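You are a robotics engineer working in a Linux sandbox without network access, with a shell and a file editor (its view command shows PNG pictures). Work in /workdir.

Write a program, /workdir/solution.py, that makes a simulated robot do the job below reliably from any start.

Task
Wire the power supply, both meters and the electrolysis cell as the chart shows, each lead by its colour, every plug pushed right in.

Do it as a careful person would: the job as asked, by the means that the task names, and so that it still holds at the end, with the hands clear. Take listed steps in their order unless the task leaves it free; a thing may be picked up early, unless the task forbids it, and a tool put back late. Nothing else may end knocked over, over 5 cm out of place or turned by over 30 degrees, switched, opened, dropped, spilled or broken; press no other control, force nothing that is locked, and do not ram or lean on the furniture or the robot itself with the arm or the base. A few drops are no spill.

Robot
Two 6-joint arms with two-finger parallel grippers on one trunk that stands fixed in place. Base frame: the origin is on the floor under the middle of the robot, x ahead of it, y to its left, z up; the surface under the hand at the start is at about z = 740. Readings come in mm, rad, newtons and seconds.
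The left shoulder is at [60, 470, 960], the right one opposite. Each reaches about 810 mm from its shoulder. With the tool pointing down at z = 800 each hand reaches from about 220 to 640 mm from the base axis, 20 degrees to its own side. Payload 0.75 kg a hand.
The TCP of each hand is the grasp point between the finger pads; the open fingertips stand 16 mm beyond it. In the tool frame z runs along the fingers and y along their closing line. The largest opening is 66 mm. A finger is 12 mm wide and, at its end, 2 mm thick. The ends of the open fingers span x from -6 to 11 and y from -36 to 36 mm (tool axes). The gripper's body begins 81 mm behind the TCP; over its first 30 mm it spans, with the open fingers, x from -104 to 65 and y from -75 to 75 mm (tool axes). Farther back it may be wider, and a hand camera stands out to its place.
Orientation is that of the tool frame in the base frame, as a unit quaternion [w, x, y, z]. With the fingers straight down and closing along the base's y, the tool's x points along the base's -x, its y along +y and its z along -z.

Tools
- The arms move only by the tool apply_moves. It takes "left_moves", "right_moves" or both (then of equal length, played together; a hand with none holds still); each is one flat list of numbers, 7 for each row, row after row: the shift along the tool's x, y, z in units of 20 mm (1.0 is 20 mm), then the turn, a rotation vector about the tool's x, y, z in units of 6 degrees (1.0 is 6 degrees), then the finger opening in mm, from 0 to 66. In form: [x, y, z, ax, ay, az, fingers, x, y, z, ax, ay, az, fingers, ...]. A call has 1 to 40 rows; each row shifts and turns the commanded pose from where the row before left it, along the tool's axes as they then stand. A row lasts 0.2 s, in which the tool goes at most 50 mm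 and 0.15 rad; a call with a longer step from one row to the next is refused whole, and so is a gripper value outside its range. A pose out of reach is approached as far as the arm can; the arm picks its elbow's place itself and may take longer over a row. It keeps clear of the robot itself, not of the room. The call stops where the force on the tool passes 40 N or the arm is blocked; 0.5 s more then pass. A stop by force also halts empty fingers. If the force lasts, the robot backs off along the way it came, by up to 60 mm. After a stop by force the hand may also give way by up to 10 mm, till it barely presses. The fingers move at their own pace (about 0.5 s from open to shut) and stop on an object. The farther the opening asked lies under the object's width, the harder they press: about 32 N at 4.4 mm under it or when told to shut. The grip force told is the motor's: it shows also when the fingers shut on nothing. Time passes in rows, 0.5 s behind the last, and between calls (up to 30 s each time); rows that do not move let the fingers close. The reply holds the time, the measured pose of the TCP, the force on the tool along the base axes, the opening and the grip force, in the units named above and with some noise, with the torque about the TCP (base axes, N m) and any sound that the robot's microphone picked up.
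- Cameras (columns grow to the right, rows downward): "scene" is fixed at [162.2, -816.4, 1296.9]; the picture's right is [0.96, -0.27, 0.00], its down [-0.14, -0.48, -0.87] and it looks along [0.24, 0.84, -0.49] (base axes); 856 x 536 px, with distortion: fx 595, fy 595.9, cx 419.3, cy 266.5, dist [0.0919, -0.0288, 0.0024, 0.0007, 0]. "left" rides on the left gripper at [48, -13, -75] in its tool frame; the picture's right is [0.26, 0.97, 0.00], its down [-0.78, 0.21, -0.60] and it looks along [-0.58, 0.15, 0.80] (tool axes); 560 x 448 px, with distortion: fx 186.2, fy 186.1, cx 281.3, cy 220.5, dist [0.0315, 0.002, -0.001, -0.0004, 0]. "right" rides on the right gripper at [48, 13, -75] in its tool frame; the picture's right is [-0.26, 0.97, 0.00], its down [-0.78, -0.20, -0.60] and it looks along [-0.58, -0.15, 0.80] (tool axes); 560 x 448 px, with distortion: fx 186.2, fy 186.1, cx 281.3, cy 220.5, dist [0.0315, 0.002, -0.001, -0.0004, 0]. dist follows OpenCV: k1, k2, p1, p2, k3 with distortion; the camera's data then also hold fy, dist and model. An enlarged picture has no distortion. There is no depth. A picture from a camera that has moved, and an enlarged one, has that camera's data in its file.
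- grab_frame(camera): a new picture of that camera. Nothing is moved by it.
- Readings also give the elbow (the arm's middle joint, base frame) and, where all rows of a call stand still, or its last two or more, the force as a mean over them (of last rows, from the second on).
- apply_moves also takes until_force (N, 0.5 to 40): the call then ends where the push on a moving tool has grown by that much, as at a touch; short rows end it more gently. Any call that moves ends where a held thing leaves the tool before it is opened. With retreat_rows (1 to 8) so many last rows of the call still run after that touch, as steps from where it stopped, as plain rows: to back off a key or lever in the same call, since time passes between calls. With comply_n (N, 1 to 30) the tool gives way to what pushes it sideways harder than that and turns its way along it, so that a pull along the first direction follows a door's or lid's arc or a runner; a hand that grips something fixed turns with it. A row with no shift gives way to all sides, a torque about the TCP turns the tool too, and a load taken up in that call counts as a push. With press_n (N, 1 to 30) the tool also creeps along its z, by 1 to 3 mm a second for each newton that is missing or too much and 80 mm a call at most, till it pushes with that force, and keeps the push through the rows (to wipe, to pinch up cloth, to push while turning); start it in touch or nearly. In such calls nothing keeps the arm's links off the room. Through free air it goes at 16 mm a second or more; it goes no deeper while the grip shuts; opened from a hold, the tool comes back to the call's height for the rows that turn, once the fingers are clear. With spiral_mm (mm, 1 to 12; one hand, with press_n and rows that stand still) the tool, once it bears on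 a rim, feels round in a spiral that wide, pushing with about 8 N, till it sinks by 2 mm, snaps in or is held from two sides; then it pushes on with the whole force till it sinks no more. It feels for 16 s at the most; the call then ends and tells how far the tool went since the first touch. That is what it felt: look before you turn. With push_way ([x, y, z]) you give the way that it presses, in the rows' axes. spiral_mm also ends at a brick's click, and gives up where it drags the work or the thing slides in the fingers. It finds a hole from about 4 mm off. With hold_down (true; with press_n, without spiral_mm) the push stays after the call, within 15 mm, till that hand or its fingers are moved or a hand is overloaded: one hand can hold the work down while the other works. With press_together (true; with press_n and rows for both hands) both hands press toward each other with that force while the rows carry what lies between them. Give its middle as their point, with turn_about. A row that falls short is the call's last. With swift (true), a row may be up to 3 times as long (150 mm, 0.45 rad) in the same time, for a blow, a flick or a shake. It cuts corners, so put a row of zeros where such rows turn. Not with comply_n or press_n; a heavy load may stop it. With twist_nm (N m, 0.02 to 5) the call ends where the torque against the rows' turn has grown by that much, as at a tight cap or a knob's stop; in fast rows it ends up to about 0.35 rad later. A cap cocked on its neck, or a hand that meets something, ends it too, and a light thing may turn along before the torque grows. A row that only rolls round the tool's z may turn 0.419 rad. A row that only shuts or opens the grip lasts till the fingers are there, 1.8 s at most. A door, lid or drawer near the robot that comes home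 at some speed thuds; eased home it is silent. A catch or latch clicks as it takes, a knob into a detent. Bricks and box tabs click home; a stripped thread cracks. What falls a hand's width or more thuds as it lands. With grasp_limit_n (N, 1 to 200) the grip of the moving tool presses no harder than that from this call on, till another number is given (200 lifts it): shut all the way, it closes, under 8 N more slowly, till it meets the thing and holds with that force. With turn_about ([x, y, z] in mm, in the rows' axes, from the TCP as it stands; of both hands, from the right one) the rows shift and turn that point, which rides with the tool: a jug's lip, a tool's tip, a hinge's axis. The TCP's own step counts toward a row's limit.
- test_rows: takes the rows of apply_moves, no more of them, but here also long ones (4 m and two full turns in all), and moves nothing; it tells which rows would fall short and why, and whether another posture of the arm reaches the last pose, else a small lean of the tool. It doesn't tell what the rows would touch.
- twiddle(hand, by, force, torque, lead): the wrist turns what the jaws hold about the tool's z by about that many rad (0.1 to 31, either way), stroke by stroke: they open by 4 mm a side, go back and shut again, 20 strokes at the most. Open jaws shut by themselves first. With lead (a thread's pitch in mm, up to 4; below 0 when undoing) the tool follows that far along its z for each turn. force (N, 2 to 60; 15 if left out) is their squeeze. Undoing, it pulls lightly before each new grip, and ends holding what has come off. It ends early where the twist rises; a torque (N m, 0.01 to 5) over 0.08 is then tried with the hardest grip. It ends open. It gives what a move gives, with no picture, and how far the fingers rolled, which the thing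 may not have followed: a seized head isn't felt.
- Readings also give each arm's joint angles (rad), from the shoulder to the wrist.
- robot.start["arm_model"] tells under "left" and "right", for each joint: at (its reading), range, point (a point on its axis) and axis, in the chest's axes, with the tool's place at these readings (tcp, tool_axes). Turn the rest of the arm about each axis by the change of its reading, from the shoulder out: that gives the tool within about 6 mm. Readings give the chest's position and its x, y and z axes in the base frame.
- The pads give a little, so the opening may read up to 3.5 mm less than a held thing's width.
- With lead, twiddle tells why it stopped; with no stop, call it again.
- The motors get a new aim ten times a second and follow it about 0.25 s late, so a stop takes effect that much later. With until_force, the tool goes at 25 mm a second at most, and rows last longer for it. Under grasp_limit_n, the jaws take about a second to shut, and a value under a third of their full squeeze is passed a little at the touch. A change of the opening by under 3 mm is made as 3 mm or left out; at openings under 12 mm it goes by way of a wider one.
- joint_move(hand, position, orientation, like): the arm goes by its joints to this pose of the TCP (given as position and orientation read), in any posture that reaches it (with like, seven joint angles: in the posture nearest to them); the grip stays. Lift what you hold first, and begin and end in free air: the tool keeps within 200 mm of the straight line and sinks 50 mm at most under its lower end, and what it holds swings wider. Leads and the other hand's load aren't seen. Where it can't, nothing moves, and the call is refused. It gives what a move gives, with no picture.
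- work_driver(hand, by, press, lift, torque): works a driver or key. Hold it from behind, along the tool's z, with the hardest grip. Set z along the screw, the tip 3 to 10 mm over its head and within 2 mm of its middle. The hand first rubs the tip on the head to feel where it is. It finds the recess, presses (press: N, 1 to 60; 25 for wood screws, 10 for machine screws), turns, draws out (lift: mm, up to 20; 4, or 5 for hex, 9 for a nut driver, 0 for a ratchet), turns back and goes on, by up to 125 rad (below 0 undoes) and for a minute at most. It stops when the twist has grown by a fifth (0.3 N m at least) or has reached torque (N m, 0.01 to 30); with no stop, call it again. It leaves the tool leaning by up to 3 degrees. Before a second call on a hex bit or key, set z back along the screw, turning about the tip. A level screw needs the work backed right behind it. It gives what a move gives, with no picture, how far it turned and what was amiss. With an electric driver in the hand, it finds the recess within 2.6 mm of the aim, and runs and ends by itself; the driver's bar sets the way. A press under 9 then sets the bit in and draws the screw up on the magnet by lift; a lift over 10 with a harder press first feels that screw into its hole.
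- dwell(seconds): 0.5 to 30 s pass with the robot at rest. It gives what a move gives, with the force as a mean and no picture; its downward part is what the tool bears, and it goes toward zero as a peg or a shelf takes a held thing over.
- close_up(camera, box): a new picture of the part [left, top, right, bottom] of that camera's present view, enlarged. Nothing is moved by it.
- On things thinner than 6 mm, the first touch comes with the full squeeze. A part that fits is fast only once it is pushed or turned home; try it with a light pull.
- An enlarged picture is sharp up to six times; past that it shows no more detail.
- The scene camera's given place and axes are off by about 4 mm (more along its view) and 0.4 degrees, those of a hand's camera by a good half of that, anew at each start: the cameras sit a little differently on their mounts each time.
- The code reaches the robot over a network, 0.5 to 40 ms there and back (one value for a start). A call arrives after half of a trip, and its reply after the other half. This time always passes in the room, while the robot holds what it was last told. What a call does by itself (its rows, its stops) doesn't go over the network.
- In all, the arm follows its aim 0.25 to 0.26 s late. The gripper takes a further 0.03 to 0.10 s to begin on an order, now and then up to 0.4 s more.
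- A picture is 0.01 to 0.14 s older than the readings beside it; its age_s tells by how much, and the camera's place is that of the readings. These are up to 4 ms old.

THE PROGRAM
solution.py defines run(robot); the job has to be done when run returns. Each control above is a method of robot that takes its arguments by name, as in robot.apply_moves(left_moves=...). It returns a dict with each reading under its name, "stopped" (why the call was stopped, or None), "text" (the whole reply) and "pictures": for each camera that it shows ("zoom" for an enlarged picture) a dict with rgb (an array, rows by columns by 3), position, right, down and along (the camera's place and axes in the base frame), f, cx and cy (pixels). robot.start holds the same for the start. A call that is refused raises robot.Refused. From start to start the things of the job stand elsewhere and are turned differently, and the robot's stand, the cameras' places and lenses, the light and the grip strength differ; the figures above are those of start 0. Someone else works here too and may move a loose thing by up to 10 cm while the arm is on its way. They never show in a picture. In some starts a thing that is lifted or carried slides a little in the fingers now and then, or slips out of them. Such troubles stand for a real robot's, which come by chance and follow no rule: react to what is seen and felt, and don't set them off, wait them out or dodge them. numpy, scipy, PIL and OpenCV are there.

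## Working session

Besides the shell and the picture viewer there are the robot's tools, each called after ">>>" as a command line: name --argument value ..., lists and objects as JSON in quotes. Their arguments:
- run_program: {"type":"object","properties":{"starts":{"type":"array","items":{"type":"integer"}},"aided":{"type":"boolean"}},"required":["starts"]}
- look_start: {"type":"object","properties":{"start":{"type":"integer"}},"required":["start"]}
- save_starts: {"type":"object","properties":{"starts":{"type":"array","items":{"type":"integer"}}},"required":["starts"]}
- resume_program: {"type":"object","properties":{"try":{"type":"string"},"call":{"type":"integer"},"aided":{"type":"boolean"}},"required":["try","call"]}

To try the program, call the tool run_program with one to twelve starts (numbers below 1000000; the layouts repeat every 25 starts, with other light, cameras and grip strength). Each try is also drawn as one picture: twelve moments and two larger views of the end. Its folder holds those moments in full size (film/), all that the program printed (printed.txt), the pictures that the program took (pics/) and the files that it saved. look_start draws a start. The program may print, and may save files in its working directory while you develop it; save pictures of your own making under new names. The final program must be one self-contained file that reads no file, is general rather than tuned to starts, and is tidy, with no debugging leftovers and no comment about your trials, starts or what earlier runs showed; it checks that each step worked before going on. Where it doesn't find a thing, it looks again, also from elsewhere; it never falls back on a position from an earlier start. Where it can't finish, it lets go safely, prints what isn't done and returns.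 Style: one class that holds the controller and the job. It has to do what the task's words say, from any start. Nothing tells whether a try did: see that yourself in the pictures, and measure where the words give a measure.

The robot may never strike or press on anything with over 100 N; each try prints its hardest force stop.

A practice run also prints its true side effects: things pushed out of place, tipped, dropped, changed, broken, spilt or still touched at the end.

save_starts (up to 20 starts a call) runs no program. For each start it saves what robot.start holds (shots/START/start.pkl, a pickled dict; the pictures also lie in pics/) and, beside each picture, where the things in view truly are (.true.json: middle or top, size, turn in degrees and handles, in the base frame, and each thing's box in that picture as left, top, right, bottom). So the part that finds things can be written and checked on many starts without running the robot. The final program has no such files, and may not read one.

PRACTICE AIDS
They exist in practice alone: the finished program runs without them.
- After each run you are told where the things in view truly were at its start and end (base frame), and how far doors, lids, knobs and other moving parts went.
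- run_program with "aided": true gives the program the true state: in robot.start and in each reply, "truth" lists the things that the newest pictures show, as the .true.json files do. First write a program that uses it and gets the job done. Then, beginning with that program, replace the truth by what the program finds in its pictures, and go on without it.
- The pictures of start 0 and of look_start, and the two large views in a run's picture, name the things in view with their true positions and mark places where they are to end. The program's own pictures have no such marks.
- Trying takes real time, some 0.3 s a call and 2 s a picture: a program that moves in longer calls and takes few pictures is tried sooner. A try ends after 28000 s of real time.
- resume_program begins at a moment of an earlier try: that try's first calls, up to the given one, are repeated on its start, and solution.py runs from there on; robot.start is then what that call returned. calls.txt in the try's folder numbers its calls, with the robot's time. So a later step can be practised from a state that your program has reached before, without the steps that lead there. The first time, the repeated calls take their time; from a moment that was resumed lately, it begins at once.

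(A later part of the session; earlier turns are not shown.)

```bash
cd /workdir && sed -n 420,790p sol.py
```

```text
                rotation(np.array(vector) / size * 2 * np.arctan2(size, real)))

    def pose(self, arm):
        return corrected(*forward(arm, arm.joints), self.state[arm.slot])

    def joints_for(self, arm, pose, seed=None):
        return inverse(arm, pose, arm.home if seed is None else seed, self.state[arm.slot])

    def strain(self, arm, *poses):
        """How awkward the poses are for the arm; infinite where it can't take one of them."""
        worst = 0.0
        for pose in poses:
            joints = self.joints_for(arm, pose)
            if joints is None or self.collides(pose):
                return np.inf
            room = np.minimum(joints - arm.limits[:, 0], arm.limits[:, 1] - joints).min()
            if room < 0.06 or joints[2] < 0.33 or joints[4] < 0.14 or abs(joints[3]) > 1.8:
                return np.inf
            worst = max(worst, 3 * (0.4 - joints[4]), 2 * (0.7 - joints[2]), 4 * (0.2 - room))
        return worst

    def collides(self, pose, margin=4.0):
        points = pose[0] + HAND_POINTS @ pose[1].T
        for name in self.located:
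            origin, axes = self.face(name)
            behind, left, height = ((points - origin) @ axes.T).T
            for front, back, half, top in DEVICES[name].solids:
                if np.any((behind > front - margin) & (behind < back + margin)
                          & (np.abs(left) < half + margin) & (height < top + margin)):
                    return True
        return False

    def play(self, arm, commands, **options):
        """Sends the arm through the commanded poses. Tells whether it ran to the end."""
        rows, last = [], arm.command
        for command in commands:
            for pose in poses_between(last, command, 48, 0.14):
                rows.append((pose, [*(last[1].T @ (pose[0] - last[0]) / 20),
                                    *(np.degrees(turn_of(last[1].T @ pose[1])) / 6), arm.grip]))
                last = pose
        arm.parked = False
        for first in range(0, len(rows), 40):
            batch = rows[first:first + 40]
            before = self.read_pose(arm.name)
            numbers = [float(number) for _, row in batch for number in row]
            self.reading = self.robot.apply_moves(**{arm.name + "_moves": numbers}, **options)
            self.snapped |= "snap" in self.reading["text"]
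            now = self.read_pose(arm.name)
            read = np.array(self.reading[arm.name + "_joint angles"])[JOINTS]
            joints = inverse(arm, now, read)
            arm.joints = read if joints is None else joints
            arm.travelled += (np.linalg.norm(now[0] - before[0])
                              + 200 * np.linalg.norm(turn_of(now[1] @ before[1].T)))
            if self.reading["stopped"] or "out of reach" in self.reading["text"]:
                arm.command = now
                return False
            arm.command = batch[-1][0]
        return True

    @staticmethod
    def aim(arm, joints, way):
        """The command that holds joints there which have been turning that way."""
        position, axes, _ = forward(arm, joints + way * arm.slack - SAG)
        return position + arm.bias, axes

    def move(self, arm, *goals, step=35.0, free=True, **options):
        """Takes the hand to the goals in straight lines, leading each joint by its friction."""
        joints, start, commands = arm.joints, self.pose(arm), []
        for goal in goals:
            for pose in poses_between(start, goal, step, 0.11):
                before, joints = joints, self.joints_for(arm, pose, joints)
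                if joints is None:
                    raise Trouble(f"the {arm.name} arm can't get there")
                arm.way = np.sign(joints - before) * (np.abs(joints - before) > 5e-4)
                if not commands:
                    commands.append(self.aim(arm, before, arm.way))
                commands.append(self.aim(arm, joints, arm.way))
            start = goal
        if not self.play(arm, commands, **options):
            raise Trouble(f"the {arm.name} arm was stopped")
        if free:
            arm.bias += 0.4 * np.clip(start[0] - self.pose(arm)[0], -8, 8)
            arm.slack[:3] += 0.12 * np.clip(arm.way * (joints - arm.joints), -0.01, 0.01)[:3]
            arm.slack = np.clip(arm.slack, 0.4 * SLACK, 2.5 * SLACK)

    def nudge(self, arm, shift):
        """Shifts the command a little, and across the slack of any joint that has to turn back."""
        jacobian = forward(arm, arm.joints)[2]
        turns = np.linalg.lstsq(jacobian, np.r_[shift, 0, 0, 0], rcond=None)[0]
        way = np.where(np.abs(turns) > 1e-3, np.sign(turns), arm.way)
        across = jacobian[:3, :3] @ (0.7 * (way - arm.way) * arm.slack)[:3]
        arm.way = way
        if not self.play(arm, [(arm.command[0] + shift + across, arm.command[1])]):
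            raise Trouble(f"the {arm.name} arm was stopped")

    def slide(self, arm, point, target, direction, step, give):
        """Leads a point of the hand in small steps along a line to the target.

        Gives 0 when it is there, or by how much it has been held up once that exceeds give.
        """
        def way_left():
            position, axes = self.pose(arm)
            return target - position - axes @ point

        behind = 0.0
        while behind < give:
            left = way_left() @ direction
            if left < 1:
                return 0.0
            aside = 0.7 * (way_left() - left * direction)
            ahead = min(step, left + 0.5)
            self.nudge(arm, ahead * direction + aside / max(1, np.linalg.norm(aside) / (0.6 * ahead)))
            behind = max(0.0, behind + 0.85 * ahead - (left - way_left() @ direction))
        return behind

    def travel(self, arm, goal):
        """Takes the hand to a pose by a way above the leads and in front of the devices."""
        for other in self.arms:
            if other is not arm and not other.parked:
                self.park(other)
        self.move(arm, *self.detour(self.pose(arm), goal), goal)

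    def detour(self, start, goal):
        if np.linalg.norm((goal[0] - start[0])[:2]) < 30:
            return []
        low, high = sorted((start[0][1], goal[0][1]))
        faces = [self.face(name)[0] for name in self.located]
        front = min([x for x, y, _ in faces if low - 140 < y < high + 140], default=np.inf) - 75
        return [(np.array([min(x, front), y, max(z, TABLE + 85)]), axes)
                for (x, y, z), axes in (start, goal)]

    def park(self, arm):
        goal = np.array([300, 380 * arm.side, TABLE + 240]), hand_axes(10)
        self.move(arm, *self.detour(self.pose(arm), goal), goal, step=45)
        arm.parked = True

    def set_grip(self, arm, opening, **options):
        arm.grip = opening
        self.play(arm, [arm.command] * 3, **options)

    def width(self, arm):
        return self.reading[arm.name + "_gripper_width"]

    # ---------------------------------------------------------------- seeing

    def mounted(self, arm, picture):
        """A picture's camera in the tool's axes."""
        position, axes = self.read_pose(arm.name)
        frame = np.array([picture[key] for key in ("right", "down", "along")]).T
        return Record(position=axes.T @ (picture["position"] - position),
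                      axes=rotation(turn_of(axes.T @ frame)),
                      focus=np.array([picture["f"], picture.get("fy", picture["f"])]),
                      centre=np.array([picture["cx"], picture["cy"]]), size=picture["rgb"].shape[1::-1])

    @staticmethod
    def placed(camera, pose):
        view = Record(**vars(camera))
        view.position, view.axes = pose[0] + pose[1] @ camera.position, pose[1] @ camera.axes
        view.mount = camera
        return view

    def photo(self, arm, box):
        picture = self.robot.close_up(camera=arm.name, box=[int(edge) for edge in box])["pictures"]["zoom"]
        camera = self.mounted(arm, picture)
        camera.rgb = cv2.GaussianBlur(picture["rgb"].astype(np.float32), (0, 0), 0.9)
        camera.log = np.log(camera.rgb + 10)
        return self.placed(camera, self.pose(arm))

    def look_at(self, arm, points, margin):
        """An enlarged picture that shows the points and a margin round them."""
        view = self.placed(arm.camera, self.pose(arm))
        corners = np.array(points)[:, None] + margin * np.vstack([np.eye(3), -np.eye(3)])
        pixels, size = project(view, corners.reshape(-1, 3)), np.array(view.size)
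        half = size / 2 * np.clip((np.ptp(pixels, axis=0) / size).max(), 1 / 6, 0.8)
        middle = np.clip((pixels.min(0) + pixels.max(0)) / 2, half, size - half)
        return self.photo(arm, np.r_[middle - half, middle + half])

    # ---------------------------------------------------------------- devices

    def face(self, name, state=None):
        """The foot of a device's face, and its axes: inward, left, up."""
        x, y, heading = (self.state if state is None else state)[self.slots[name]]
        return np.array([x, y, TABLE]), axes_along(level(heading))

    def socket(self, socket, state=None):
        origin, axes = self.face(socket[0], state)
        offset = DEVICES[socket[0]].sockets[socket[1]][0]
        return origin + offset * axes[1] + (SOCKET_Z - TABLE) * UP, axes[0]

    def plug_at(self, socket, depth):
        """A plug on a socket's axis with its pin that deep in."""
        mouth, inward = self.socket(socket)
        return mouth + (depth - TIP) * inward, inward

    def loosen(self, name, *spread):
        slot = self.slots[name]
        self.doubt[slot, slot] += np.diag(np.square(spread))

    def absorb(self, arm, discs):
        """Updates the devices' places and the hand's error by the discs seen from this pose."""
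        fading = np.ones(30)
        fading[arm.slot] = np.exp(-(arm.travelled + 15) / 400 * (HAND_DRIFT / HAND_DOUBT) ** 2)
        arm.travelled = 0.0
        self.doubt *= np.outer(fading, fading)
        self.doubt[arm.slot, arm.slot] += np.diag((1 - fading[arm.slot] ** 2) * HAND_DOUBT ** 2)
        reading, sights = forward(arm, arm.joints), []
        for socket, disc in discs.items():
            sight = (disc.place - disc.view.position) @ disc.view.axes
            distance, ray = np.linalg.norm(sight), unit(sight)
            spread = np.array([0.012 / disc.share, 0.0012, 0.0012]) * distance
            across = unit(np.cross(ray, [0, 1, 0]))
            sights.append((socket, disc.view.mount, sight,
                           np.array([ray, across, np.cross(ray, across)]) / spread[:, None]))

        def misses(state):
            position, axes = corrected(*reading, state[arm.slot])
            return np.concatenate([
                weight @ (((self.socket(socket, state)[0] - position) @ axes - mount.position)
                          @ mount.axes - sight) for socket, mount, sight, weight in sights])

        state = self.state
        for round_ in range(5):
            miss = misses(state)
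            slope = np.array([misses(state + step) - miss for step in np.eye(30) * 1e-5]).T / 1e-5
            noise = np.diag(1 + (miss / 3) ** 2 * (round_ > 1))
            gain = self.doubt @ slope.T @ np.linalg.inv(slope @ self.doubt @ slope.T + noise)
            state = self.state + gain @ (slope @ (state - self.state) - miss)
        self.state = state
        self.doubt -= gain @ slope @ self.doubt
        self.doubt = (self.doubt + self.doubt.T) / 2

    def survey_from(self, arm, y, heading, depth):
        self.travel(arm, (np.array([depth - 205, y, TABLE + 185]), hand_axes(38, heading)))
        width, height = arm.camera.size
        discs = []
        for left in (0, width / 4, width / 2):
            view = self.photo(arm, [left, 0, left + width / 2, height / 2 + 20])
            origin = np.array([depth, y, SOCKET_Z])
            for disc in find_discs(view, origin, np.array([0, 1.0, 0]), (380, 60),
                                   (7.5, 8.4, 9.5, 10.7, 12), 0.55 if self.plugged else 0.7):
                if all(np.linalg.norm(disc.centre - other.centre) > DISC for other in discs):
                    discs.append(disc)
        named = name_discs(discs)
        for name in {name for name, _ in named}:
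            middle = np.mean([disc.place for socket, disc in named.items() if socket[0] == name], 0)
            slot = self.slots[name]
            if name not in self.located or np.linalg.norm(middle[:2] - self.state[slot][:2]) > 25:
                self.state[slot] = middle[0], middle[1], 0
                self.doubt[slot] = self.doubt[:, slot] = 0
                self.loosen(name, 100, 100, 0.15)
                self.located.add(name)
        if named:
            self.absorb(arm, named)
        return {name for name, _ in named}

    def front(self):
        """How far ahead the row of devices stands."""
        return np.median([self.face(name)[0][0] for name in self.located] or [520])

    def survey(self):
        """Finds the devices, and with them what each hand's readings are off by."""
        for arm in self.arms:
            for y, heading in ((230, 0.25), (120, -0.25), (10, 0.1)):
                self.survey_from(arm, y * arm.side, heading * arm.side, self.front())
        for name, y in zip(DEVICES, (300, 110, -70, -270)):
            if name not in self.located:
                self.locate(name, y)

    def locate(self, name, near):
        """Looks for a device from one place after another."""
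        for back, aside in product((0, 50, -40), (0, 80, -80, 160, -160)):
            y = np.clip(near + aside, -420, 420)
            arm = self.arms[int(y < 0)]
            if name in self.survey_from(arm, y, -0.2 * arm.side, self.front() - back):
                return
        raise Trouble(f"the {name} isn't to be seen")

    def sight_sockets(self, arm, sockets, reach, share, least=1):
        """Looks at sockets of one device where they are expected. Tells whether it saw enough."""
        view = self.look_at(arm, [self.socket(socket)[0] for socket in sockets], reach + 14)
        side, seen = self.face(sockets[0][0])[1][1], {}
        radii = (8.8, DISC, 10.2) if reach > 10 else (DISC,)
        for socket in sockets:
            mouth = self.socket(socket)[0]
            discs = [disc for disc in find_discs(view, mouth, side, (reach, reach), radii, share)
                     if disc.red == DEVICES[socket[0]].sockets[socket[1]][1]
                     and np.linalg.norm(disc.place - disc.centre) < reach + 6]
            if discs:
                seen[socket] = max(discs, key=lambda disc: disc.share)
        if len(seen) >= least:
            self.absorb(arm, seen)
        return len(seen) >= least

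    def sight_device(self, arm, socket):
        """Looks from above at a socket and its neighbours, to learn just how their device stands."""
        name, index = socket
        sockets = [(name, other) for other in range(len(DEVICES[name].sockets)) if abs(other - index) < 2]
        for attempt in range(3):
            mouth, inward = self.socket(socket)
            middle = (mouth + self.socket((name, index ^ 1))[0]) / 2
            poses = []
            for tilt, turn in product((30, 22), (0, -0.35, -0.7)):
                axes = hand_axes(tilt, heading_of(inward) + turn * arm.side)
                poses.append((middle - axes @ ([48, 0, -75] + 205 * unit(np.array([-0.3, 0, 1]))), axes))
            self.travel(arm, min(poses, key=lambda pose: min(self.strain(arm, pose), 9) // 0.5))
            if self.sight_sockets(arm, sockets, 16, 0.35, least=2):
                return
            self.loosen(name, 30, 30, 0.15)
            self.locate(name, mouth[1] + 40 * attempt * arm.side)
        raise Trouble(f"the sockets of the {name} aren't to be seen")

    # ---------------------------------------------------------------- loose plugs

    def hidden(self, view):
        """The pixels that show the fingers, a device or a plug that is in."""
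        mask = np.zeros(view.size[::-1], np.uint8)
        solids = []
        for name in self.located:
            origin, axes = self.face(name)
            solids += [origin + np.array(list(product((front - 2, back), (-half - 3, half + 3), (0, top)))) @ axes
                       for front, back, half, top in DEVICES[name].solids]
        for socket in self.plugged:
            middle, inward = self.plug_at(socket, PIN)
            solids.append(middle + PLUG_SURFACE * [1, 1.3, 1.3] @ axes_along(inward))
        for solid in solids:
            if ((solid - view.position) @ view.axes[:, 2]).min() > 10:
                cv2.fillConvexPoly(mask, cv2.convexHull(project(view, solid).astype(np.int32)), 1)
        rows, columns = np.indices(mask.shape)
        rays = np.dstack([(np.dstack([columns, rows]) - view.centre) / view.focus,
                          np.ones(mask.shape)]) @ view.mount.axes.T
        return (mask > 0) | (rays[..., 0] < -0.45 * rays[..., 2])

    def overview(self, x, y, colour):
        """Looks down on the table round a place. Gives the sightings of plugs of that colour."""
        arm = self.arms[int(y < 0)]
        self.travel(arm, (np.array([x - 80, y, TABLE + 230]), hand_axes(15)))
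        view = self.look_at(arm, [[x + dx, y + dy, PLUG_Z] for dx, dy in product((-110, 110), (-150, 150))], 10)
        low, high = np.clip([[x - 130, y - 170], [x + 130, y + 170]], *WORKSPACE)
        return [(quality * 0.3 ** sum(np.linalg.norm(plug[0] - ghost) < 20 for ghost in self.ghosts[colour]), plug)
                for quality, plug in find_plugs(view, colour, low, high, self.hidden(view), 0.38)]

    def search(self, colour, sockets):
        """Looks for as many loose plugs of a colour as there are open sockets."""
        mouths = [self.socket(socket)[0] for socket in sockets]
        likely = [plug[0][1] for plug in self.loose[colour]] or [mouth[1] for mouth in mouths]
        if np.ptp(likely) < 180:
            likely = [np.mean(likely)]
        others = sorted(range(-400, 501, 150), key=lambda y: min(abs(y - near) for near in likely))
        sightings = []
        for back, y in [*product([105], likely + others), *product([170], others)]:
            sightings = distinct(sightings + self.overview(self.front() - back, y, colour))[:len(sockets)]
            if sum(quality > SURE for quality, _ in sightings) == len(sockets):
                break
        if not sightings:
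            raise Trouble(f"no loose {colour} plug is to be seen")
        self.loose[colour] = [plug for quality, plug in sightings if quality > 0.3 * sightings[0][0]]
        return self.loose[colour]

    # ---------------------------------------------------------------- planning

    @staticmethod
    def grasp_pose(plug, tilt, pad=PAD, back=0.0, above=0.0):
        axes = hand_axes(tilt, heading_of(plug[1]))
        return plug[0] + (HANDLE - back) * plug[1] + above * UP - axes @ pad, axes

    @staticmethod
    def carrying(held, plug, roll=0.0):
        """The hand's pose that brings a plug, held so in the tool's axes, to the given place."""
        left = unit(np.array([0, 1, 0]) - held[1][1] * held[1])
        in_hand = np.array([held[1], left, np.cross(held[1], left)])
        axes = rotation(-plug[1] * np.radians(roll)) @ axes_along(plug[1]).T @ in_hand
```

```bash
cd /workdir && sed -n 790,1150p sol.py
```

```text
        axes = rotation(-plug[1] * np.radians(roll)) @ axes_along(plug[1]).T @ in_hand
        return plug[0] - axes @ held[0], axes

    @staticmethod
    def held_at(tilt):
        direction = hand_axes(tilt)[0]
        return PAD - HANDLE * direction, direction

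    def plan_roll(self, arm, held, socket):
        """The cost and the roll about the plug with which the arm reaches a socket best."""
        options = []
        for roll in np.array([0, 10, 20, 30, 40]) * arm.side:
            poses = [self.carrying(held, self.plug_at(socket, depth), roll) for depth in (-40, PIN)]
            beyond = self.joints_for(arm, self.carrying(held, self.plug_at(socket, PIN + 18), roll))
            if beyond is not None and beyond[2] > 0.3 and beyond[1] < arm.limits[1, 1] - 0.04:
                options.append((self.strain(arm, *poses) + abs(roll) / 40, roll))
                if options[-1][0] <= (abs(roll) + 10) / 40:
                    break
        return min(options, default=(np.inf, 0))

    def grasp_strain(self, arm, plug, tilt):
        return self.strain(arm, self.grasp_pose(plug, tilt), self.grasp_pose(plug, tilt, back=12, above=38))

    def plan(self, plug, socket):
        """The arm and tilt that serve to take a plug and to push it in, or None."""
        options = []
        for arm, tilt in product(self.arms, TILTS):
            cost = self.grasp_strain(arm, plug, tilt) + abs(tilt - 27) / 40
            if np.isfinite(cost):
                cost += self.plan_roll(arm, self.held_at(tilt), socket)[0]
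            if np.isfinite(cost):
                options.append((cost, arm, tilt))
        return min(options, key=lambda option: option[0])[1:] if options else None

    def plan_relay(self, plug, socket):
        """An arm, tilt and place for laying a plug where it can be taken to its socket."""
        mouth = self.socket(socket)[0]
        others = [other[0] for plugs in self.loose.values() for other in plugs if other is not plug]
        spots = [np.array([mouth[0] - back, y, PLUG_Z]) for back in (100, 130, 160)
                 for y in np.linspace(plug[0][1], mouth[1], 7)]
        spots.sort(key=lambda spot: np.linalg.norm(spot - plug[0]) + 5 * sum(
            max(0, 45 - np.linalg.norm((spot - other) * [0.5, 1, 0])) for other in others))
        heading = heading_of(plug[1])
        ahead = level(heading - np.clip(heading, -1.6, 1.6))
        for spot in spots:
            if not all(self.plan((spot + [0, dy, 0], level(0)), socket) for dy in (-15, 15)):
                continue
            for tilt, sign, arm in product((25, 12, 0), (1, -1), self.arms):
                ends = [(plug[0] + HANDLE * (1 - sign) * plug[1], plug[1] * sign),
                        (spot + HANDLE * (1 - sign) * ahead, ahead * sign)]
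                if max(self.grasp_strain(arm, end, tilt) for end in ends) < np.inf:
                    return arm, tilt, sign, ends[1]
        raise Trouble("a plug lies where no hand can take it")

    # ---------------------------------------------------------------- handling

    def take(self, arm, colour, plug, tilt, sign=1):
        """Picks a plug up from the table; with sign -1 the hand faces the plug's other way."""
        def pose(**offsets):
            facing = plug[0] + HANDLE * (1 - sign) * plug[1], plug[1] * sign
            return self.grasp_pose(facing, tilt, arm.pad, **offsets)

        arm.grip = OPEN
        for _ in range(4):
            self.travel(arm, pose(back=12, above=38))
            corners = np.array(list(product((-52, 32), (-35, 35), [0])))
            view = self.look_at(arm, plug[0] + corners @ axes_along(plug[1]), 3)
            found = find_plugs(view, colour, plug[0] - 50, plug[0] + 50, self.hidden(view), 0.45)
            if not found:
                self.ghosts[colour].append(plug[0])
                raise Trouble(f"the {colour} plug isn't where it was")
            before, plug = plug, min(found, key=lambda other: np.linalg.norm(other[1][0] - plug[0]))[1]
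            if np.linalg.norm(plug[0] - before[0]) < 12 and plug[1] @ before[1] > 0.98:
                break
        if not np.isfinite(self.strain(arm, pose())):
            raise Trouble(f"the {colour} plug can't be taken this way")
        # The fingers come down nearly shut, so that they part any cords that hang over the plug.
        unsure = 0.0 if arm.holds else 5.0
        arm.grip = AJAR
        self.move(arm, pose(back=4, above=32), pose(above=18 + unsure), step=6)
        for opening in (NARROW + unsure + 3 * (colour == "black"), OPEN + 6):
            self.set_grip(arm, opening)
            position, axes = pose(above=-10)
            pressed = self.slide(arm, arm.pad, position + axes @ arm.pad, -UP, 3.0, 2.5)
            if (self.pose(arm)[0] - pose()[0])[2] < 4 + unsure:
                break
            self.move(arm, pose(above=20 + unsure), step=4, free=False)
        else:
            raise Trouble(f"something is in the fingers' way at the {colour} plug")
        self.play(arm, [(arm.command[0] + pressed * UP, arm.command[1])])
        self.grip_plug(arm)
        position, axes = self.pose(arm)
        direction = axes.T @ level(heading_of(np.cross(axes[:, 1], UP))) * sign
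        arm.held, arm.taken = (arm.pad - HANDLE * direction, direction), (position, axes)
        self.move(arm, *[(position + above * UP - back * plug[1], axes)
                         for back, above in ((0, 6), (25, 10), (32, 28))], step=10)
        if self.sight_held(arm, colour):
            middle, direction = arm.held
            arm.holds.append(middle + (PAD - middle) @ direction * direction)
            arm.pad = PAD + np.clip(np.median(arm.holds, 0) - PAD, -6, 6)

    def grip_plug(self, arm):
        self.set_grip(arm, SHUT, grasp_limit_n=15)
        self.set_grip(arm, SHUT, grasp_limit_n=200)
        if not 8.5 < self.width(arm) < 12.5:
            raise Trouble("the fingers didn't close on the plug alone")

    def check_held(self, arm):
        if self.width(arm) < 7:
            raise Trouble("the plug slipped out of the fingers")

    def sight_held(self, arm, colour):
        """Measures how the plug sits in the fingers. Gives how far it is from what was thought."""
        self.check_held(arm)
        position, axes = self.pose(arm)
        plug = position + axes @ arm.held[0], axes @ arm.held[1]
        view = self.look_at(arm, [plug[0] - 27 * plug[1], plug[0] + 20 * plug[1]], 10)
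        near = np.sign(arm.camera.position[1])

        def visible(points):
            return (points[:, 0] < -17) | ((points[:, 0] > 3) & (points[:, 1] * near < 2))

        start = best_start(view, colour, plug, np.arange(-8, 8.1, 1), np.arange(-3, 3.1, 0.75), [0])[1]
        plug, share = fit_plug(view, colour, plug, np.array([3, 2, 2, 0.015, 0.03]), start, visible)
        if share < 0.4:
            return 0.0
        before, arm.held = arm.held, (axes.T @ (plug[0] - position), axes.T @ plug[1])
        return np.linalg.norm(arm.held[0] - before[0]) + 80 * np.linalg.norm(arm.held[1] - before[1])

    def lay_down(self, arm, pose):
        self.travel(arm, (pose[0] + 30 * UP, pose[1]))
        self.move(arm, (pose[0] + UP, pose[1]), step=8, free=False)
        self.let_go(arm)

    def let_go(self, arm):
        self.set_grip(arm, OPEN)
        arm.held = None
        position, axes = self.pose(arm)
        self.move(arm, (position - 20 * axes[:, 2], axes), (position - 45 * axes[:, 2], axes), step=12)

    def depth(self, arm, socket):
        """How far the held plug's pin is in the socket, by the readings."""
        position, axes = self.pose(arm)
        mouth, inward = self.socket(socket)
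        return (position + axes @ (arm.held[0] + TIP * arm.held[1]) - mouth) @ inward

    def enter(self, arm, colour, socket):
        """Brings the held plug to a socket and leads its pin into the mouth."""
        cost, roll = self.plan_roll(arm, arm.held, socket)
        if not np.isfinite(cost):
            raise Trouble("the socket is out of this arm's reach")

        def pose(depth, aside=0.0, above=0.0):
            middle, inward = self.plug_at(socket, depth)
            return self.carrying(arm.held, (middle + [0, aside, above] @ axes_along(inward), inward), roll)

        def advance(depth, step, give):
            mouth, inward = self.socket(socket)
            self.slide(arm, arm.held[0] + TIP * arm.held[1], mouth + depth * inward, inward, step, give)

        self.travel(arm, pose(-36, -3 * arm.side, 25))
        self.move(arm, pose(-34, -3 * arm.side), pose(-26, -3 * arm.side), step=8)
        self.check_held(arm)
        if not self.sight_sockets(arm, [socket], 10, 0.2):
            raise Trouble(f"the socket of the {socket[0]} isn't where it was")
        for _ in range(6):
            self.move(arm, pose(-26), pose(-15), step=4)
            if self.sight_held(arm, colour) > 3.5:
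                continue
            self.sight_sockets(arm, [socket], 5, 0.2)
            advance(-5, 2.5, 8)
            self.sight_sockets(arm, [socket], 3, 0.2)
            advance(5.5, 2.0, 4.5)
            self.check_held(arm)
            self.loosen(socket[0], 3, 0.5, 0.005)
            self.sight_sockets(arm, [socket], 6, 0.2)
            if self.depth(arm, socket) > 2.5:
                return
            self.move(arm, pose(-10), step=4, free=False)
        raise Trouble(f"the {colour} plug didn't find its socket")

    def push(self, arm, socket):
        """Pushes the held plug along its socket, harder and harder, till it snaps in.

        The joints are springs, so a force is made by commanding each beyond its place. The plug
        is rocked so that it can't jam. A device that gives way comes to lie square to its rail.
        """
        mouth, inward = self.socket(socket)
        heading, tip = heading_of(inward), arm.held[0] + TIP * arm.held[1]
        axes = self.pose(arm)[1]
        axes = rotation(np.cross(axes @ arm.held[1], inward)) @ axes
        force, lift, twist, self.snapped = 12.0, 0.0, 0.0, False
        for stroke in range(14):
            position, now = self.pose(arm)
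            depth, point = self.depth(arm, socket), np.r_[(position + now @ tip)[:2], mouth[2]]
            turn = -np.sign(heading) * np.clip((depth - 13) / 150, 0, abs(heading))
            goal = rotation(UP * turn) @ axes
            if stroke:
                lift = np.clip(lift + 0.8 * (point - goal @ tip - position)[2], -6, 6)
                twist = np.clip(twist + 0.6 * turn_of(goal @ now.T)[2], -0.06, 0.06)
            goal = rotation(UP * twist) @ goal
            joints = self.joints_for(arm, (point + 2 * inward + lift * UP - goal @ tip, goal), arm.joints)
            if joints is None:
                break
            jacobian = forward(arm, joints)[2]
            way = np.sign(np.linalg.lstsq(jacobian, np.r_[inward, 0, 0, 0], rcond=None)[0])
            rock = force * np.array([0, 0.12 * (-1) ** stroke, 0.22])
            loads = np.outer([0.7, 1, 1, 1, 0.6], [force, 0, 0]) + np.outer([0, 1, -1, 0, 0], rock)
            self.play(arm, [
                self.aim(arm, joints + jacobian.T @ np.r_[load, np.cross(goal @ tip, load)] / STIFFNESS, way)
                for load in loads @ axes_along(level(heading + turn))])
            if self.depth(arm, socket) < depth + 2:
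                force += 3
            if self.snapped or force > 27 or self.depth(arm, socket) > 34 or self.width(arm) < 7:
                break
        self.play(arm, [self.aim(arm, arm.joints, 0)] * 2)
        self.loosen(socket[0], 10, 5, 0.06)
        mouth_shift = max(0.0, self.depth(arm, socket) - (19 if self.snapped else 13))
        self.state[self.slots[socket[0]]][:2] += mouth_shift * inward[:2]

    def sight_plugged(self, arm, colour, socket):
        """Looks how deep a plug is in its socket."""
        self.sight_device(arm, socket)
        home = self.plug_at(socket, PIN)
        view = self.look_at(arm, [home[0]], 36)

        def visible(points):
            return points[:, 0] < (-4 if colour == "black" else TIP)

        contrast, start = best_start(view, colour, home, np.arange(-14, 2.1, 1), np.arange(-2, 2.1, 1), [0], visible)
        plug, share = fit_plug(view, colour, home, np.array([8, 1, 0.3, 0.03, 0.01]), start, visible)
        if share < 0.4 or contrast < 0.1:
            return None
        return PIN + (plug[0] - home[0]) @ home[1]

    def retake(self, arm, socket, depth):
        """Takes hold of a plug that is part of the way in."""
        (cost, roll), tilt = min(((self.plan_roll(arm, self.held_at(tilt), socket), tilt) for tilt in TILTS),
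                                 key=lambda option: option[0][0] + abs(option[1] - 27) / 40)
        if not np.isfinite(cost):
            raise Trouble("the socket is out of this arm's reach")
        plug = self.plug_at(socket, depth)
        position, axes = self.carrying(self.held_at(tilt), plug, roll)
        position = position - axes @ (arm.pad - PAD)
        arm.grip = OPEN
        self.travel(arm, (position - 45 * axes[:, 2], axes))
        self.move(arm, (position - 14 * axes[:, 2], axes), step=8)
        self.sight_sockets(arm, [socket], 5, 0.2)
        shift = self.plug_at(socket, depth)[0] - plug[0]
        self.slide(arm, np.zeros(3), position + shift, axes[:, 2], 3.0, 6)
        self.grip_plug(arm)
        position, axes = self.pose(arm)
        return axes.T @ (plug[0] + shift - position), axes.T @ plug[1]

    def seat(self, arm, colour, socket):
        """Sees to it that a plug which is in its socket gets right home."""
        deep = 0
        for _ in range(7):
            depth = self.sight_plugged(arm, colour, socket)
            if depth is None:
                del self.plugged[socket]
                self.home.discard(socket)
                raise Trouble(f"the {colour} plug is out of its socket")
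            deep += depth > PIN - 0.8
            if depth > PIN - 2 and (socket in self.home or deep > 2):
                self.home.add(socket)
                return
            self.home.discard(socket)
            arm.held = self.retake(arm, socket, depth)
            self.push_and_let_go(arm, socket)
        raise Trouble(f"the {colour} plug doesn't go home")

    def push_and_let_go(self, arm, socket):
        self.push(arm, socket)
        if self.snapped:
            self.home.add(socket)
        self.let_go(arm)

    # ---------------------------------------------------------------- the job

    def choose(self, plugs, sockets):
        """The plug and socket to join next, so that the lead is neither crossed nor squeezed."""
        mouths = [self.socket(socket)[0] for socket in sockets]
        if len(plugs) < 2:
            return plugs[0], sockets[np.argmin([np.linalg.norm(mouth - plugs[0][0]) for mouth in mouths])]
        plugs = sorted(plugs, key=lambda plug: -plug[0][1])
        ideal = np.linalg.norm(plugs[0][0] - plugs[1][0]) + 40
        first = np.argmin([abs(np.linalg.norm(mouths[end] - plugs[1 - end][0]) - ideal) for end in (0, 1)])
        return plugs[first], sockets[first]

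    def wire_one(self, colour, sockets):
        plug, socket = self.choose(self.search(colour, sockets), sockets)
        way = self.plan(plug, socket)
        if way is None:
            arm, tilt, sign, spot = self.plan_relay(plug, socket)
            self.take(arm, colour, plug, tilt, sign)
            self.lay_down(arm, self.grasp_pose(spot, tilt, arm.pad))
            self.loose[colour] = [spot if other is plug else other for other in self.loose[colour]]
            return
        arm, tilt = way
        self.sight_device(arm, socket)
        self.take(arm, colour, plug, tilt)
        self.enter(arm, colour, socket)
        self.loose[colour] = [other for other in self.loose[colour] if other is not plug]
        self.plugged[socket] = colour
        self.push_and_let_go(arm, socket)
        self.seat(arm, colour, socket)

    def arm_for(self, socket):
        return min(self.arms, key=lambda arm: min(
            self.plan_roll(arm, self.held_at(tilt), socket)[0] for tilt in TILTS) - 1e-3 * arm.side * self.socket(socket)[0][1])

    def inspect(self, socket):
        self.seat(self.arm_for(socket), self.plugged[socket], socket)

    def put_back(self, arm):
        """Lays a plug that the hand still holds where it was taken from, and opens the fingers."""
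        if arm.held is not None and self.width(arm) > 7:
            position, axes = self.pose(arm)
            self.move(arm, (position - 25 * axes @ arm.held[1] + 2 * UP, axes), step=6, free=False)
            self.lay_down(arm, arm.taken)
        elif arm.grip < OPEN:
            self.let_go(arm)

    def attempt(self, step, *arguments):
        """Does a step; if that fails, frees the hands."""
        try:
            step(*arguments)
        except Trouble as trouble:
            print(f"A step failed: {trouble}.")
            for arm in self.arms:
                for remedy in (self.put_back, self.let_go):
                    try:
                        remedy(arm)
                        break
                    except Trouble:
                        pass

    def run(self):
        self.attempt(self.survey)
        for _ in range(3 if len(self.located) == len(DEVICES) else 0):
            for colour, sockets in CHART.items():
                for _ in range(6):
                    unwired = [socket for socket in sockets if socket not in self.plugged]
                    if unwired:
                        self.attempt(self.wire_one, colour, unwired)
            for socket in sorted(self.plugged, key=lambda socket: self.socket(socket)[0][1]):
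                self.attempt(self.inspect, socket)
            if len(self.home) == 2 * len(CHART):
                break
        for arm in self.arms:
            self.attempt(self.park, arm)
        for colour, sockets in CHART.items():
            for name, index in sockets:
                if (name, index) not in self.home:
                    print(f"Not done: the {colour} lead isn't home in socket {index + 1} of the {name}.")


def run(robot):
    Wiring(robot).run()
```

```bash
cd /workdir && cat dev/wrap.py dev/mk.sh dev/lg.sh dev/ed.py dev/rl2.py dev/rl.py
```

```text
# ======== dev logging ========
import pickle as _pk, time as _tm, sys as _sys, traceback as _tb
np.set_printoptions(precision=1, suppress=True, linewidth=220)
_MAXT=6; _LOG=[]; _OUT=[None]; _TRUTH={}; _W=[None]
def _P(*a):
    if _OUT[0] is None: _OUT[0]=open('log.txt','w')
    print(*a,file=_OUT[0],flush=True)
class _Rec:
    def __init__(s,r): s._r=r; s.start=r.start; s.Refused=getattr(r,'Refused',Exception); s.n=0; _LOG.append(('start',{},_strip(r.start)))
    def __getattr__(s,name):
        def f(**k):
            o=getattr(s._r,name)(**k); s.n+=1; _LOG.append((name,k,_strip(o))); _TRUTH['now']=o.get('truth') or []
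            for t in _TRUTH['now']:
                if 'plug' not in t['name']: _TRUTH[t['name']]=t
            if o.get('stopped'): _P('   STOPPED',s.n,o['stopped'][:75])
            if name=='apply_moves':
                x=[l for l in o['text'].split('\n') if not l.startswith(('left_','right_','chest','clock','left joints','right joints','stops so far','stopped in','truth')) and l.strip()]
                if x: _P('   TEXT',s.n,x)
            return o
        return f
def _strip(o): return {k:({c:{a:b for a,b in p.items() if a!='rgb'} for c,p in v.items()} if k=='pictures' else v) for k,v in o.items()}
def _pl(p): return f"{p[0]} h{np.degrees(heading_of(p[1])):.1f} p{np.degrees(np.arcsin(p[1][2])):.1f}"
def _tp(colour,near):
    T=[t for t in _TRUTH.get('now',[]) if t['name']==colour+' plug']
    if not T: return ''
    t=min(T,key=lambda t:np.linalg.norm(np.array(t['centre'])-near)); return f"true {t['centre']} h{(t['yaw']+270)%360-180:.0f} p{t['tilt']-90}"
def _held(w,arm):
    p,R=w.pose(arm); return p+R@arm.held[0],R@arm.held[1]
def _tip(w,arm,so):
    m,a=_held(w,arm); s,i=w.socket(so); return axes_along(i)@(m+TIP*a-s)
def _wrap(name,after=None,before=None):
    f=getattr(Wiring,name)
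    def g(w,*a,**k):
        b=before(w,*a,**k) if before else None
        try: r=f(w,*a,**k)
        except Trouble as e:
            if name in('wire_one','inspect'): 
                _P(f'[{w.robot.n}] TROUBLE',e); _TRUTH['n']=_TRUTH.get('n',0)+1
                if _TRUTH['n']>=_MAXT: raise RuntimeError('too many troubles')
            raise
        t=after(w,r,b,*a,**k) if after else None
        if t: _P(f"[{w.robot.n} {w.reading['clock']:.0f}s] {name}",t)
        return r
    setattr(Wiring,name,g)
def _dev(w): return ' '.join(f"{n[:3]} {w.state[s][0]:.1f},{w.state[s][1]:.1f},{np.degrees(w.state[s][2]):.1f}" for n,s in w.slots.items())
def _tdev(n):
    t=_TRUTH.get({'supply':'power supply','cell':'electrolysis cell'}.get(n,n))
    if not t: return ''
    h=np.radians(t['yaw']+90); return f"true {np.array(t['centre'][:2])-60*level(h)[:2]} {t['yaw']+90:.0f}"
def _err(w,arm): return f"t{w.state[arm.slot][:3]} w{np.degrees(forward(arm,arm.joints)[2][3:]@w.state[arm.slot][3:])}"
_wrap('survey_from',lambda w,r,b,arm,*a:f"{arm.name} {_dev(w)} {_err(w,arm)}")
_wrap('search',lambda w,r,b,c,s:f"{c} "+' | '.join(_pl(p)+' '+_tp(c,p[0]) for p in r))
_wrap('plan_relay',lambda w,r,b,*a:f"{r[0].name} tilt {r[1]} sign {r[2]} {_pl(r[3])}")
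_wrap('take',lambda w,r,b,arm,c,p,tilt,sign=1:f"{arm.name} {c} tilt {tilt} width {w.width(arm)} grip {w.reading[arm.name+'_finger_force']}")
_wrap('set_grip',lambda w,r,b,arm,o,**k:f"{k} pad {w.pose(arm)[0]+w.pose(arm)[1]@PAD} F {w.reading[arm.name+'_ft_force']} w {w.width(arm)} {w.reading[arm.name+'_finger_force']}" if o==0 else None)
_wrap('sight_held',lambda w,r,b,arm,c:f"{_pl(_held(w,arm))} {_tp(c,_held(w,arm)[0])} change {arm.held[0]-b[0]} {np.degrees(np.cross(b[1],arm.held[1]))} pad {arm.pad}",lambda w,arm,c:arm.held)
_wrap('absorb',lambda w,r,b,arm,d:_TRUTH.update(seen=[(s[0][:3],s[1],round(float(x.share),2)) for s,x in d.items()]))
_wrap('sight_sockets',lambda w,r,b,arm,so,*a,**k:f"{_TRUTH['seen'] if r else 'NONE '+str(so)} moved {w.state[w.slots[so[0][0]]]*[1,1,57.3]-b[0]} hand {w.state[arm.slot][:3]-b[1]} now {w.state[w.slots[so[0][0]]]*[1,1,57.3]} {_tdev(so[0][0])}",lambda w,arm,so,*a,**k:(w.state[w.slots[so[0][0]]]*[1,1,57.3],w.state[arm.slot][:3].copy()))
_wrap('enter',lambda w,r,b,arm,c,so:f"{c} {so} roll {b} tip {_tip(w,arm,so)}",lambda w,arm,c,so:(_TRUTH.update(so=so,c=c),w.plan_roll(arm,arm.held,so)[1])[1])
_wrap('retake',lambda w,r,b,arm,so,d:_TRUTH.update(so=so,c=w.plugged[so]) or f"{arm.name} {so}")
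_wrap('push',lambda w,r,b,arm,so:f"{so} calls {w.robot.n-b} snapped {w.snapped}",lambda w,*a:w.robot.n)
_wrap('locate',lambda w,r,b,n,y:f"{n} {_dev(w)}")
_wrap('inspect')
_wrap('sight_plugged',lambda w,r,b,arm,c,so:f"{c} {so} depth {r and round(r,1)} {_tp(c,w.socket(so)[0])}")
def _play(w,r,b,arm,*a,**k):
    if arm.held is not None and 'so' in _TRUTH and np.linalg.norm(_tip(w,arm,_TRUTH['so']))<30:
        return f"tip {_tip(w,arm,_TRUTH['so'])} h{np.degrees(heading_of(_held(w,arm)[1])):.1f} F {w.reading[arm.name+'_ft_force']} w {w.width(arm)} {_tp(_TRUTH['c'],_held(w,arm)[0])} {_tdev(_TRUTH['so'][0])}"
_SNAP={}
def _snap(w,arm,box):
    import copy; fr=[(f.f_code.co_name,{k:v for k,v in f.f_locals.items() if k in('colour','socket','sockets','reach','share','plug','x','y','depth')}) for f,_ in _tb.walk_stack(_sys._getframe(2)) if f.f_code.co_name in('sight_sockets','sight_held','take','overview','sight_plugged','survey_from')][:1]
    _SNAP[w.robot.n+1]=(arm.name,fr,_pk.dumps({k:v for k,v in w.__dict__.items() if k not in('robot','reading')}),_strip(w.reading))
_wrap('photo',None,_snap)
_wrap('play',_play)
def _snap2(w,*a):
    _SNAP[('w',w.robot.n)]=(None,a,_pk.dumps({k:v for k,v in w.__dict__.items() if k not in('robot','reading')}),_strip(w.reading))
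_wrap('wire_one',None,_snap2)
_RESUME=None; _EXP=None
def run(robot):
    r=_Rec(robot); t=_tm.time()
    try:
        if _RESUME:
            import glob as _g
            sn=_pk.load(open(_g.glob(f'/workdir/runs/{_RESUME[0]}*')[0]+'/snap.pkl','rb'))[_RESUME[1]]
            w=Wiring.__new__(Wiring); w.__dict__.update(_pk.loads(sn[2])); w.robot=r; w.reading=sn[3]; r.n=_RESUME[1] if isinstance(_RESUME[1],int) else _RESUME[1][1]
            Wiring.survey=lambda w:None
        else: w=Wiring(r)
        (_EXP or Wiring.run)(w); _P('END',len(w.home),'calls',r.n,'real',round(_tm.time()-t))
    except Exception: _P(_tb.format_exc()[-1500:]); print('CRASH')
    finally: _pk.dump(_LOG,open('log.pkl','wb')); _pk.dump(_SNAP,open('snap.pkl','wb'))
cd /workdir; cat sol.py dev/wrap.py $1 > solution.py; python3 -m py_compile solution.py
# short log of runs: dev/lg.sh RUN [pattern]
for d in /workdir/runs/$1*; do echo "== $(basename $d)"; grep -E "${2:-TROUBLE|STOPPED|Error|END|locate|relay|retake|NONE|False|None}" $d/log.txt | cut -c1-${3:-150}; done
s=None
def load(f):
    global s,name; name=f; s=open(f).read()
def save(): open(name,'w').write(s)
def rep(a,b,n=1):
    global s
    assert s.count(a)>=1,a
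    s=s.replace(a,b) if n==0 else s.replace(a,b,n)
def between(a,b,new):
    global s
    i=s.index(a); j=s.index(b,i); s=s[:i]+new+s[j:]
# montage over runs: rl2.py COLS W run:call,call ...
import sys; sys.path[:0]=['/workdir/dev']
from rl import *
from mont import mont
ims=[]
for a in sys.argv[3:]:
    run,cs=a.split(':'); L,F=load(run)
    for c in cs.split(','):
        c=max(k for k in F if k<=int(c)); im=cv2.imread(F[c]); im=(255*(im/255.)**0.7).astype(np.uint8); cv2.putText(im,f'{run[-2:]}:{c}',(4,28),0,1,(255,0,255),2); ims.append(im)
W=int(sys.argv[2]); mont(ims,'/workdir/v/m.png',int(sys.argv[1]),(W,W*4//5))
import sys,pickle,glob,os; sys.path[:0]=['/workdir','/workdir/dev']
import numpy as np, cv2, sol
from sol import *
np.set_printoptions(precision=1, suppress=True, linewidth=220)
def rdir(run):
    a,*b=run.split('s'); return sorted(glob.glob(f'/workdir/runs/{a}_start'+(b[0] if b else '*')))[0]
def load(run):
    d=rdir(run); L=pickle.load(open(d+'/log.pkl','rb')); F=sorted(glob.glob(d+'/pics/*_zoom.png'),key=lambda f:int(os.path.basename(f).split('_')[0]))
    return L,dict(zip([i for i,(n,k,o) in enumerate(L) if n=='close_up'],F))
class Fake:
    def __init__(s,L):
        s.start=L[0][2]
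        for p in s.start['pictures'].values(): p['rgb']=np.zeros((448,560,3),np.uint8)
def joints(run):
    L,_=load(run); w=Wiring(Fake(L)); out={}
    for i,(n,k,o) in enumerate(L):
        if n!='apply_moves': continue
        w.reading=o
        for a in w.arms:
            if a.name+'_moves' in k:
                p,R=a.command; path=[]
                q=inverse(a,w.read_pose(a.name),np.array(o[a.name+'_joint angles'])[JOINTS])
                for r in np.array(k[a.name+'_moves']).reshape(-1,7): p=p+R@r[:3]*20; R=R@rotation(np.radians(r[3:6]*6)); path.append((p,R))
                a.command=w.read_pose(a.name) if o['stopped'] else (p,R)
                out[i]=Record(arm=a,q=q,dq=q-a.joints,e=inverse(a,a.command,q)-q,path=path,o=o,J=forward(a,q)[2]); a.joints=q
    return out
if __name__=='__main__':
    from mont import mont
    if os.path.exists('/workdir/v/m.png'): os.remove('/workdir/v/m.png')
    L,F=load(sys.argv[1]); W=int(sys.argv[3]); ims=[]
    for c in sys.argv[4:]:
        im=cv2.imread(F[int(c)]); cv2.putText(im,c,(4,24),0,0.8,(255,0,255),2); ims.append(im)
    mont(ims,'/workdir/v/m.png',int(sys.argv[2]),(W,W*4//5))
```

View /workdir/v/m.png

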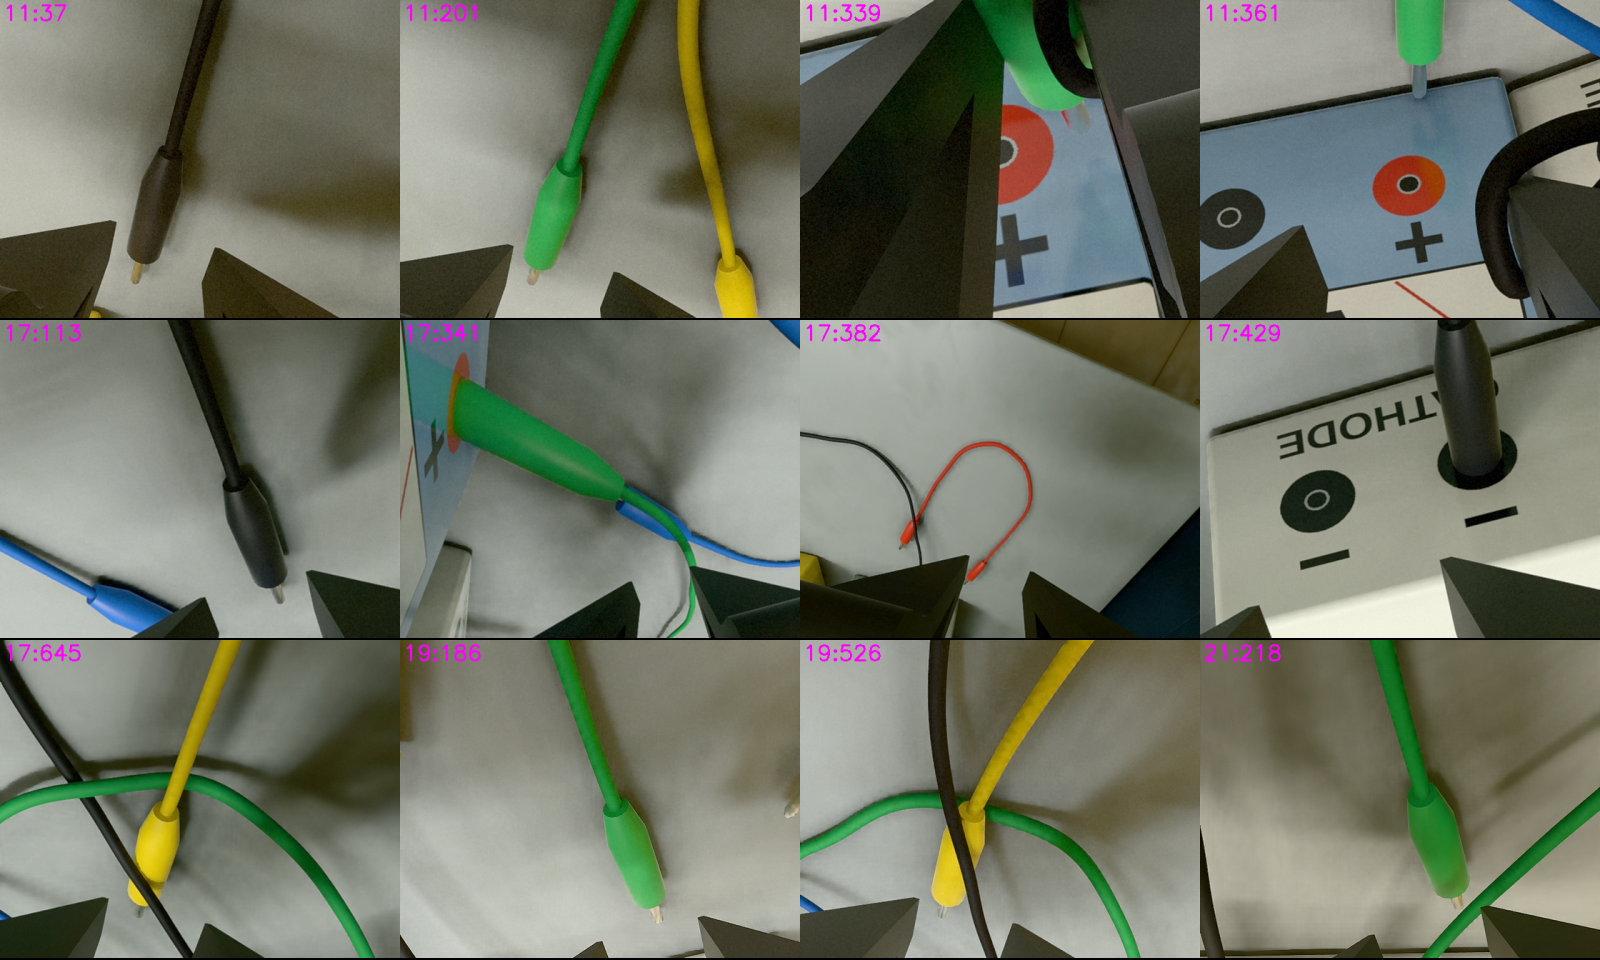

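```bash
cd /workdir && ls runs/019_start11 runs/019_start11/film; sh dev/lg.sh 019; cat dev/t7.py; ls shots | tr '\n' ' '
```

```text
runs/019_start11:
calls.txt
film
film.png
log.pkl
log.txt
pics
printed.txt
snap.pkl
solution.py

runs/019_start11/film:
00_0s.png
01_22s.png
02_56s.png
03_81s.png
04_103s.png
05_130s.png
06_171s.png
07_213s.png
08_268s.png
09_334s.png
10_435s.png
11_514s.png
== 019_start11
[47] TROUBLE something is in the fingers' way at the black plug
[106 134s] push ('supply', 0) calls 12 snapped False
[121 150s] retake left ('supply', 0)
   STOPPED 179 stopped in row 5 (right hand): the arm was blocked; the commanded pose is n
   STOPPED 180 stopped in row 6 (right hand): the arm was blocked; the commanded pose is n
[209] TROUBLE something is in the fingers' way at the green plug
[356 452s] push ('voltmeter', 0) calls 9 snapped False
[361 456s] sight_plugged green ('voltmeter', 0) depth None true [555.0, -199.0, 746.0] h-6 p0
[361] TROUBLE the green plug is out of its socket
   STOPPED 369 stopped in row 1 (right hand): the force on the tool passed its limit at 40
[375] TROUBLE something is in the fingers' way at the green plug
   STOPPED 387 stopped in row 1 (right hand): the force on the tool passed its limit at 40
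[390] TROUBLE something is in the fingers' way at the green plug
[405] TROUBLE something is in the fingers' way at the green plug
    (_EXP or Wiring.run)(w); _P('END',len(w.home),'calls',r.n,'real',round(_tm.time()-t))
    if _TRUTH['n']>=_MAXT: raise RuntimeError('too many troubles')
RuntimeError: too many troubles
== 019_start17
[83 100s] push ('supply', 0) calls 11 snapped False
[98 116s] retake left ('supply', 0)
[122] TROUBLE something is in the fingers' way at the black plug
[341] TROUBLE the blue plug isn't where it was
[382 461s] plan_relay right tilt 25 sign -1 [ 377.2 -104.3  746. ] h-110.2 p-0.0
[385] TROUBLE the blue plug isn't where it was
   STOPPED 432 stopped in row 28 (right hand): the force on the tool passed its limit at 5
[432] TROUBLE the right arm was stopped
   STOPPED 479 stopped in row 29 (right hand): the force on the tool passed its limit at 4
[479] TROUBLE the right arm was stopped
[616 838s] push ('ammeter', 1) calls 6 snapped False
[631 854s] retake left ('ammeter', 1)
[658] TROUBLE the plug slipped out of the fingers
    (_EXP or Wiring.run)(w); _P('END',len(w.home),'calls',r.n,'real',round(_tm.time()-t))
    if _TRUTH['n']>=_MAXT: raise RuntimeError('too many troubles')
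RuntimeError: too many troubles
== 019_start19
[83 100s] push ('supply', 0) calls 10 snapped False
[98 117s] retake left ('supply', 0)
   STOPPED 155 stopped in row 5 (right hand): the arm was blocked; the commanded pose is n
   STOPPED 156 stopped in row 5 (right hand): the arm was blocked; the commanded pose is n
[157 183s] push ('cell', 2) calls 9 snapped False
[172 199s] retake right ('cell', 2)
[196] TROUBLE something is in the fingers' way at the green plug
   STOPPED 240 stopped in row 5 (right hand): the arm was blocked; the commanded pose is n
[293 326s] push ('voltmeter', 0) calls 6 snapped False
[308 341s] retake right ('voltmeter', 0)
[369 406s] push ('voltmeter', 1) calls 9 snapped False
[384 422s] retake right ('voltmeter', 1)
   STOPPED 439 stopped in row 5 (right hand): the arm was blocked; the commanded pose is n
[440 483s] push ('cell', 3) calls 8 snapped False
[455 497s] retake right ('cell', 3)
[533] TROUBLE something is in the fingers' way at the yellow plug
[550] TROUBLE something is in the fingers' way at the yellow plug
[570] TROUBLE something is in the fingers' way at the yellow plug
[592] TROUBLE something is in the fingers' way at the yellow plug
[609] TROUBLE something is in the fingers' way at the yellow plug
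    (_EXP or Wiring.run)(w); _P('END',len(w.home),'calls',r.n,'real',round(_tm.time()-t))
    if _TRUTH['n']>=_MAXT: raise RuntimeError('too many troubles')
RuntimeError: too many troubles
== 019_start21
[81 100s] push ('supply', 0) calls 11 snapped False
[96 116s] retake left ('supply', 0)
[231] TROUBLE something is in the fingers' way at the green plug
[248] TROUBLE something is in the fingers' way at the green plug
   STOPPED 513 stopped in row 5 (left hand): the arm was blocked; the commanded pose is no
[514 588s] push ('cell', 0) calls 9 snapped False
[530 604s] retake left ('cell', 0)
[588 667s] push ('supply', 1) calls 9 snapped False
[603 683s] retake left ('supply', 1)
[664 750s] push ('ammeter', 0) calls 9 snapped False
[679 766s] retake left ('ammeter', 0)
END 10 calls 721 real 709
import sys,json; sys.path[:0]=['/workdir/dev']
import numpy as np
from ba import truth
W={'power supply':80,'ammeter':55,'electrolysis cell':95,'voltmeter':55}
for s in range(25):
    T=truth(s); T=T if isinstance(T,list) else list(T.values())
    o=f"{s:2d} "
    for n,w in W.items():
        t=[t for t in T if t['name']==n]
        if not t: o+=' '*22; continue
        t=t[0]; h=np.radians(t['yaw']+90); x,y=t['centre'][:2]
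        o+=f"{x-60:4.0f},{y:4.0f} h{np.degrees(h):3.0f} r{x+60*np.cos(h)+w*abs(np.sin(h)):4.0f}|"
    for c in('blue','green','yellow','red','black'):
        P=sorted([t for t in T if t['name']==c+' plug'],key=lambda t:-t['centre'][1])
        o+=' '+c[0 if c!='black' else 4]+' '+'/'.join(f"{p['centre'][0]:.0f},{p['centre'][1]:.0f}" for p in P)
    print(o)
0 1 10 11 12 13 14 15 16 17 18 19 2 20 21 22 23 24 3 4 5 6 7 8 9 
```

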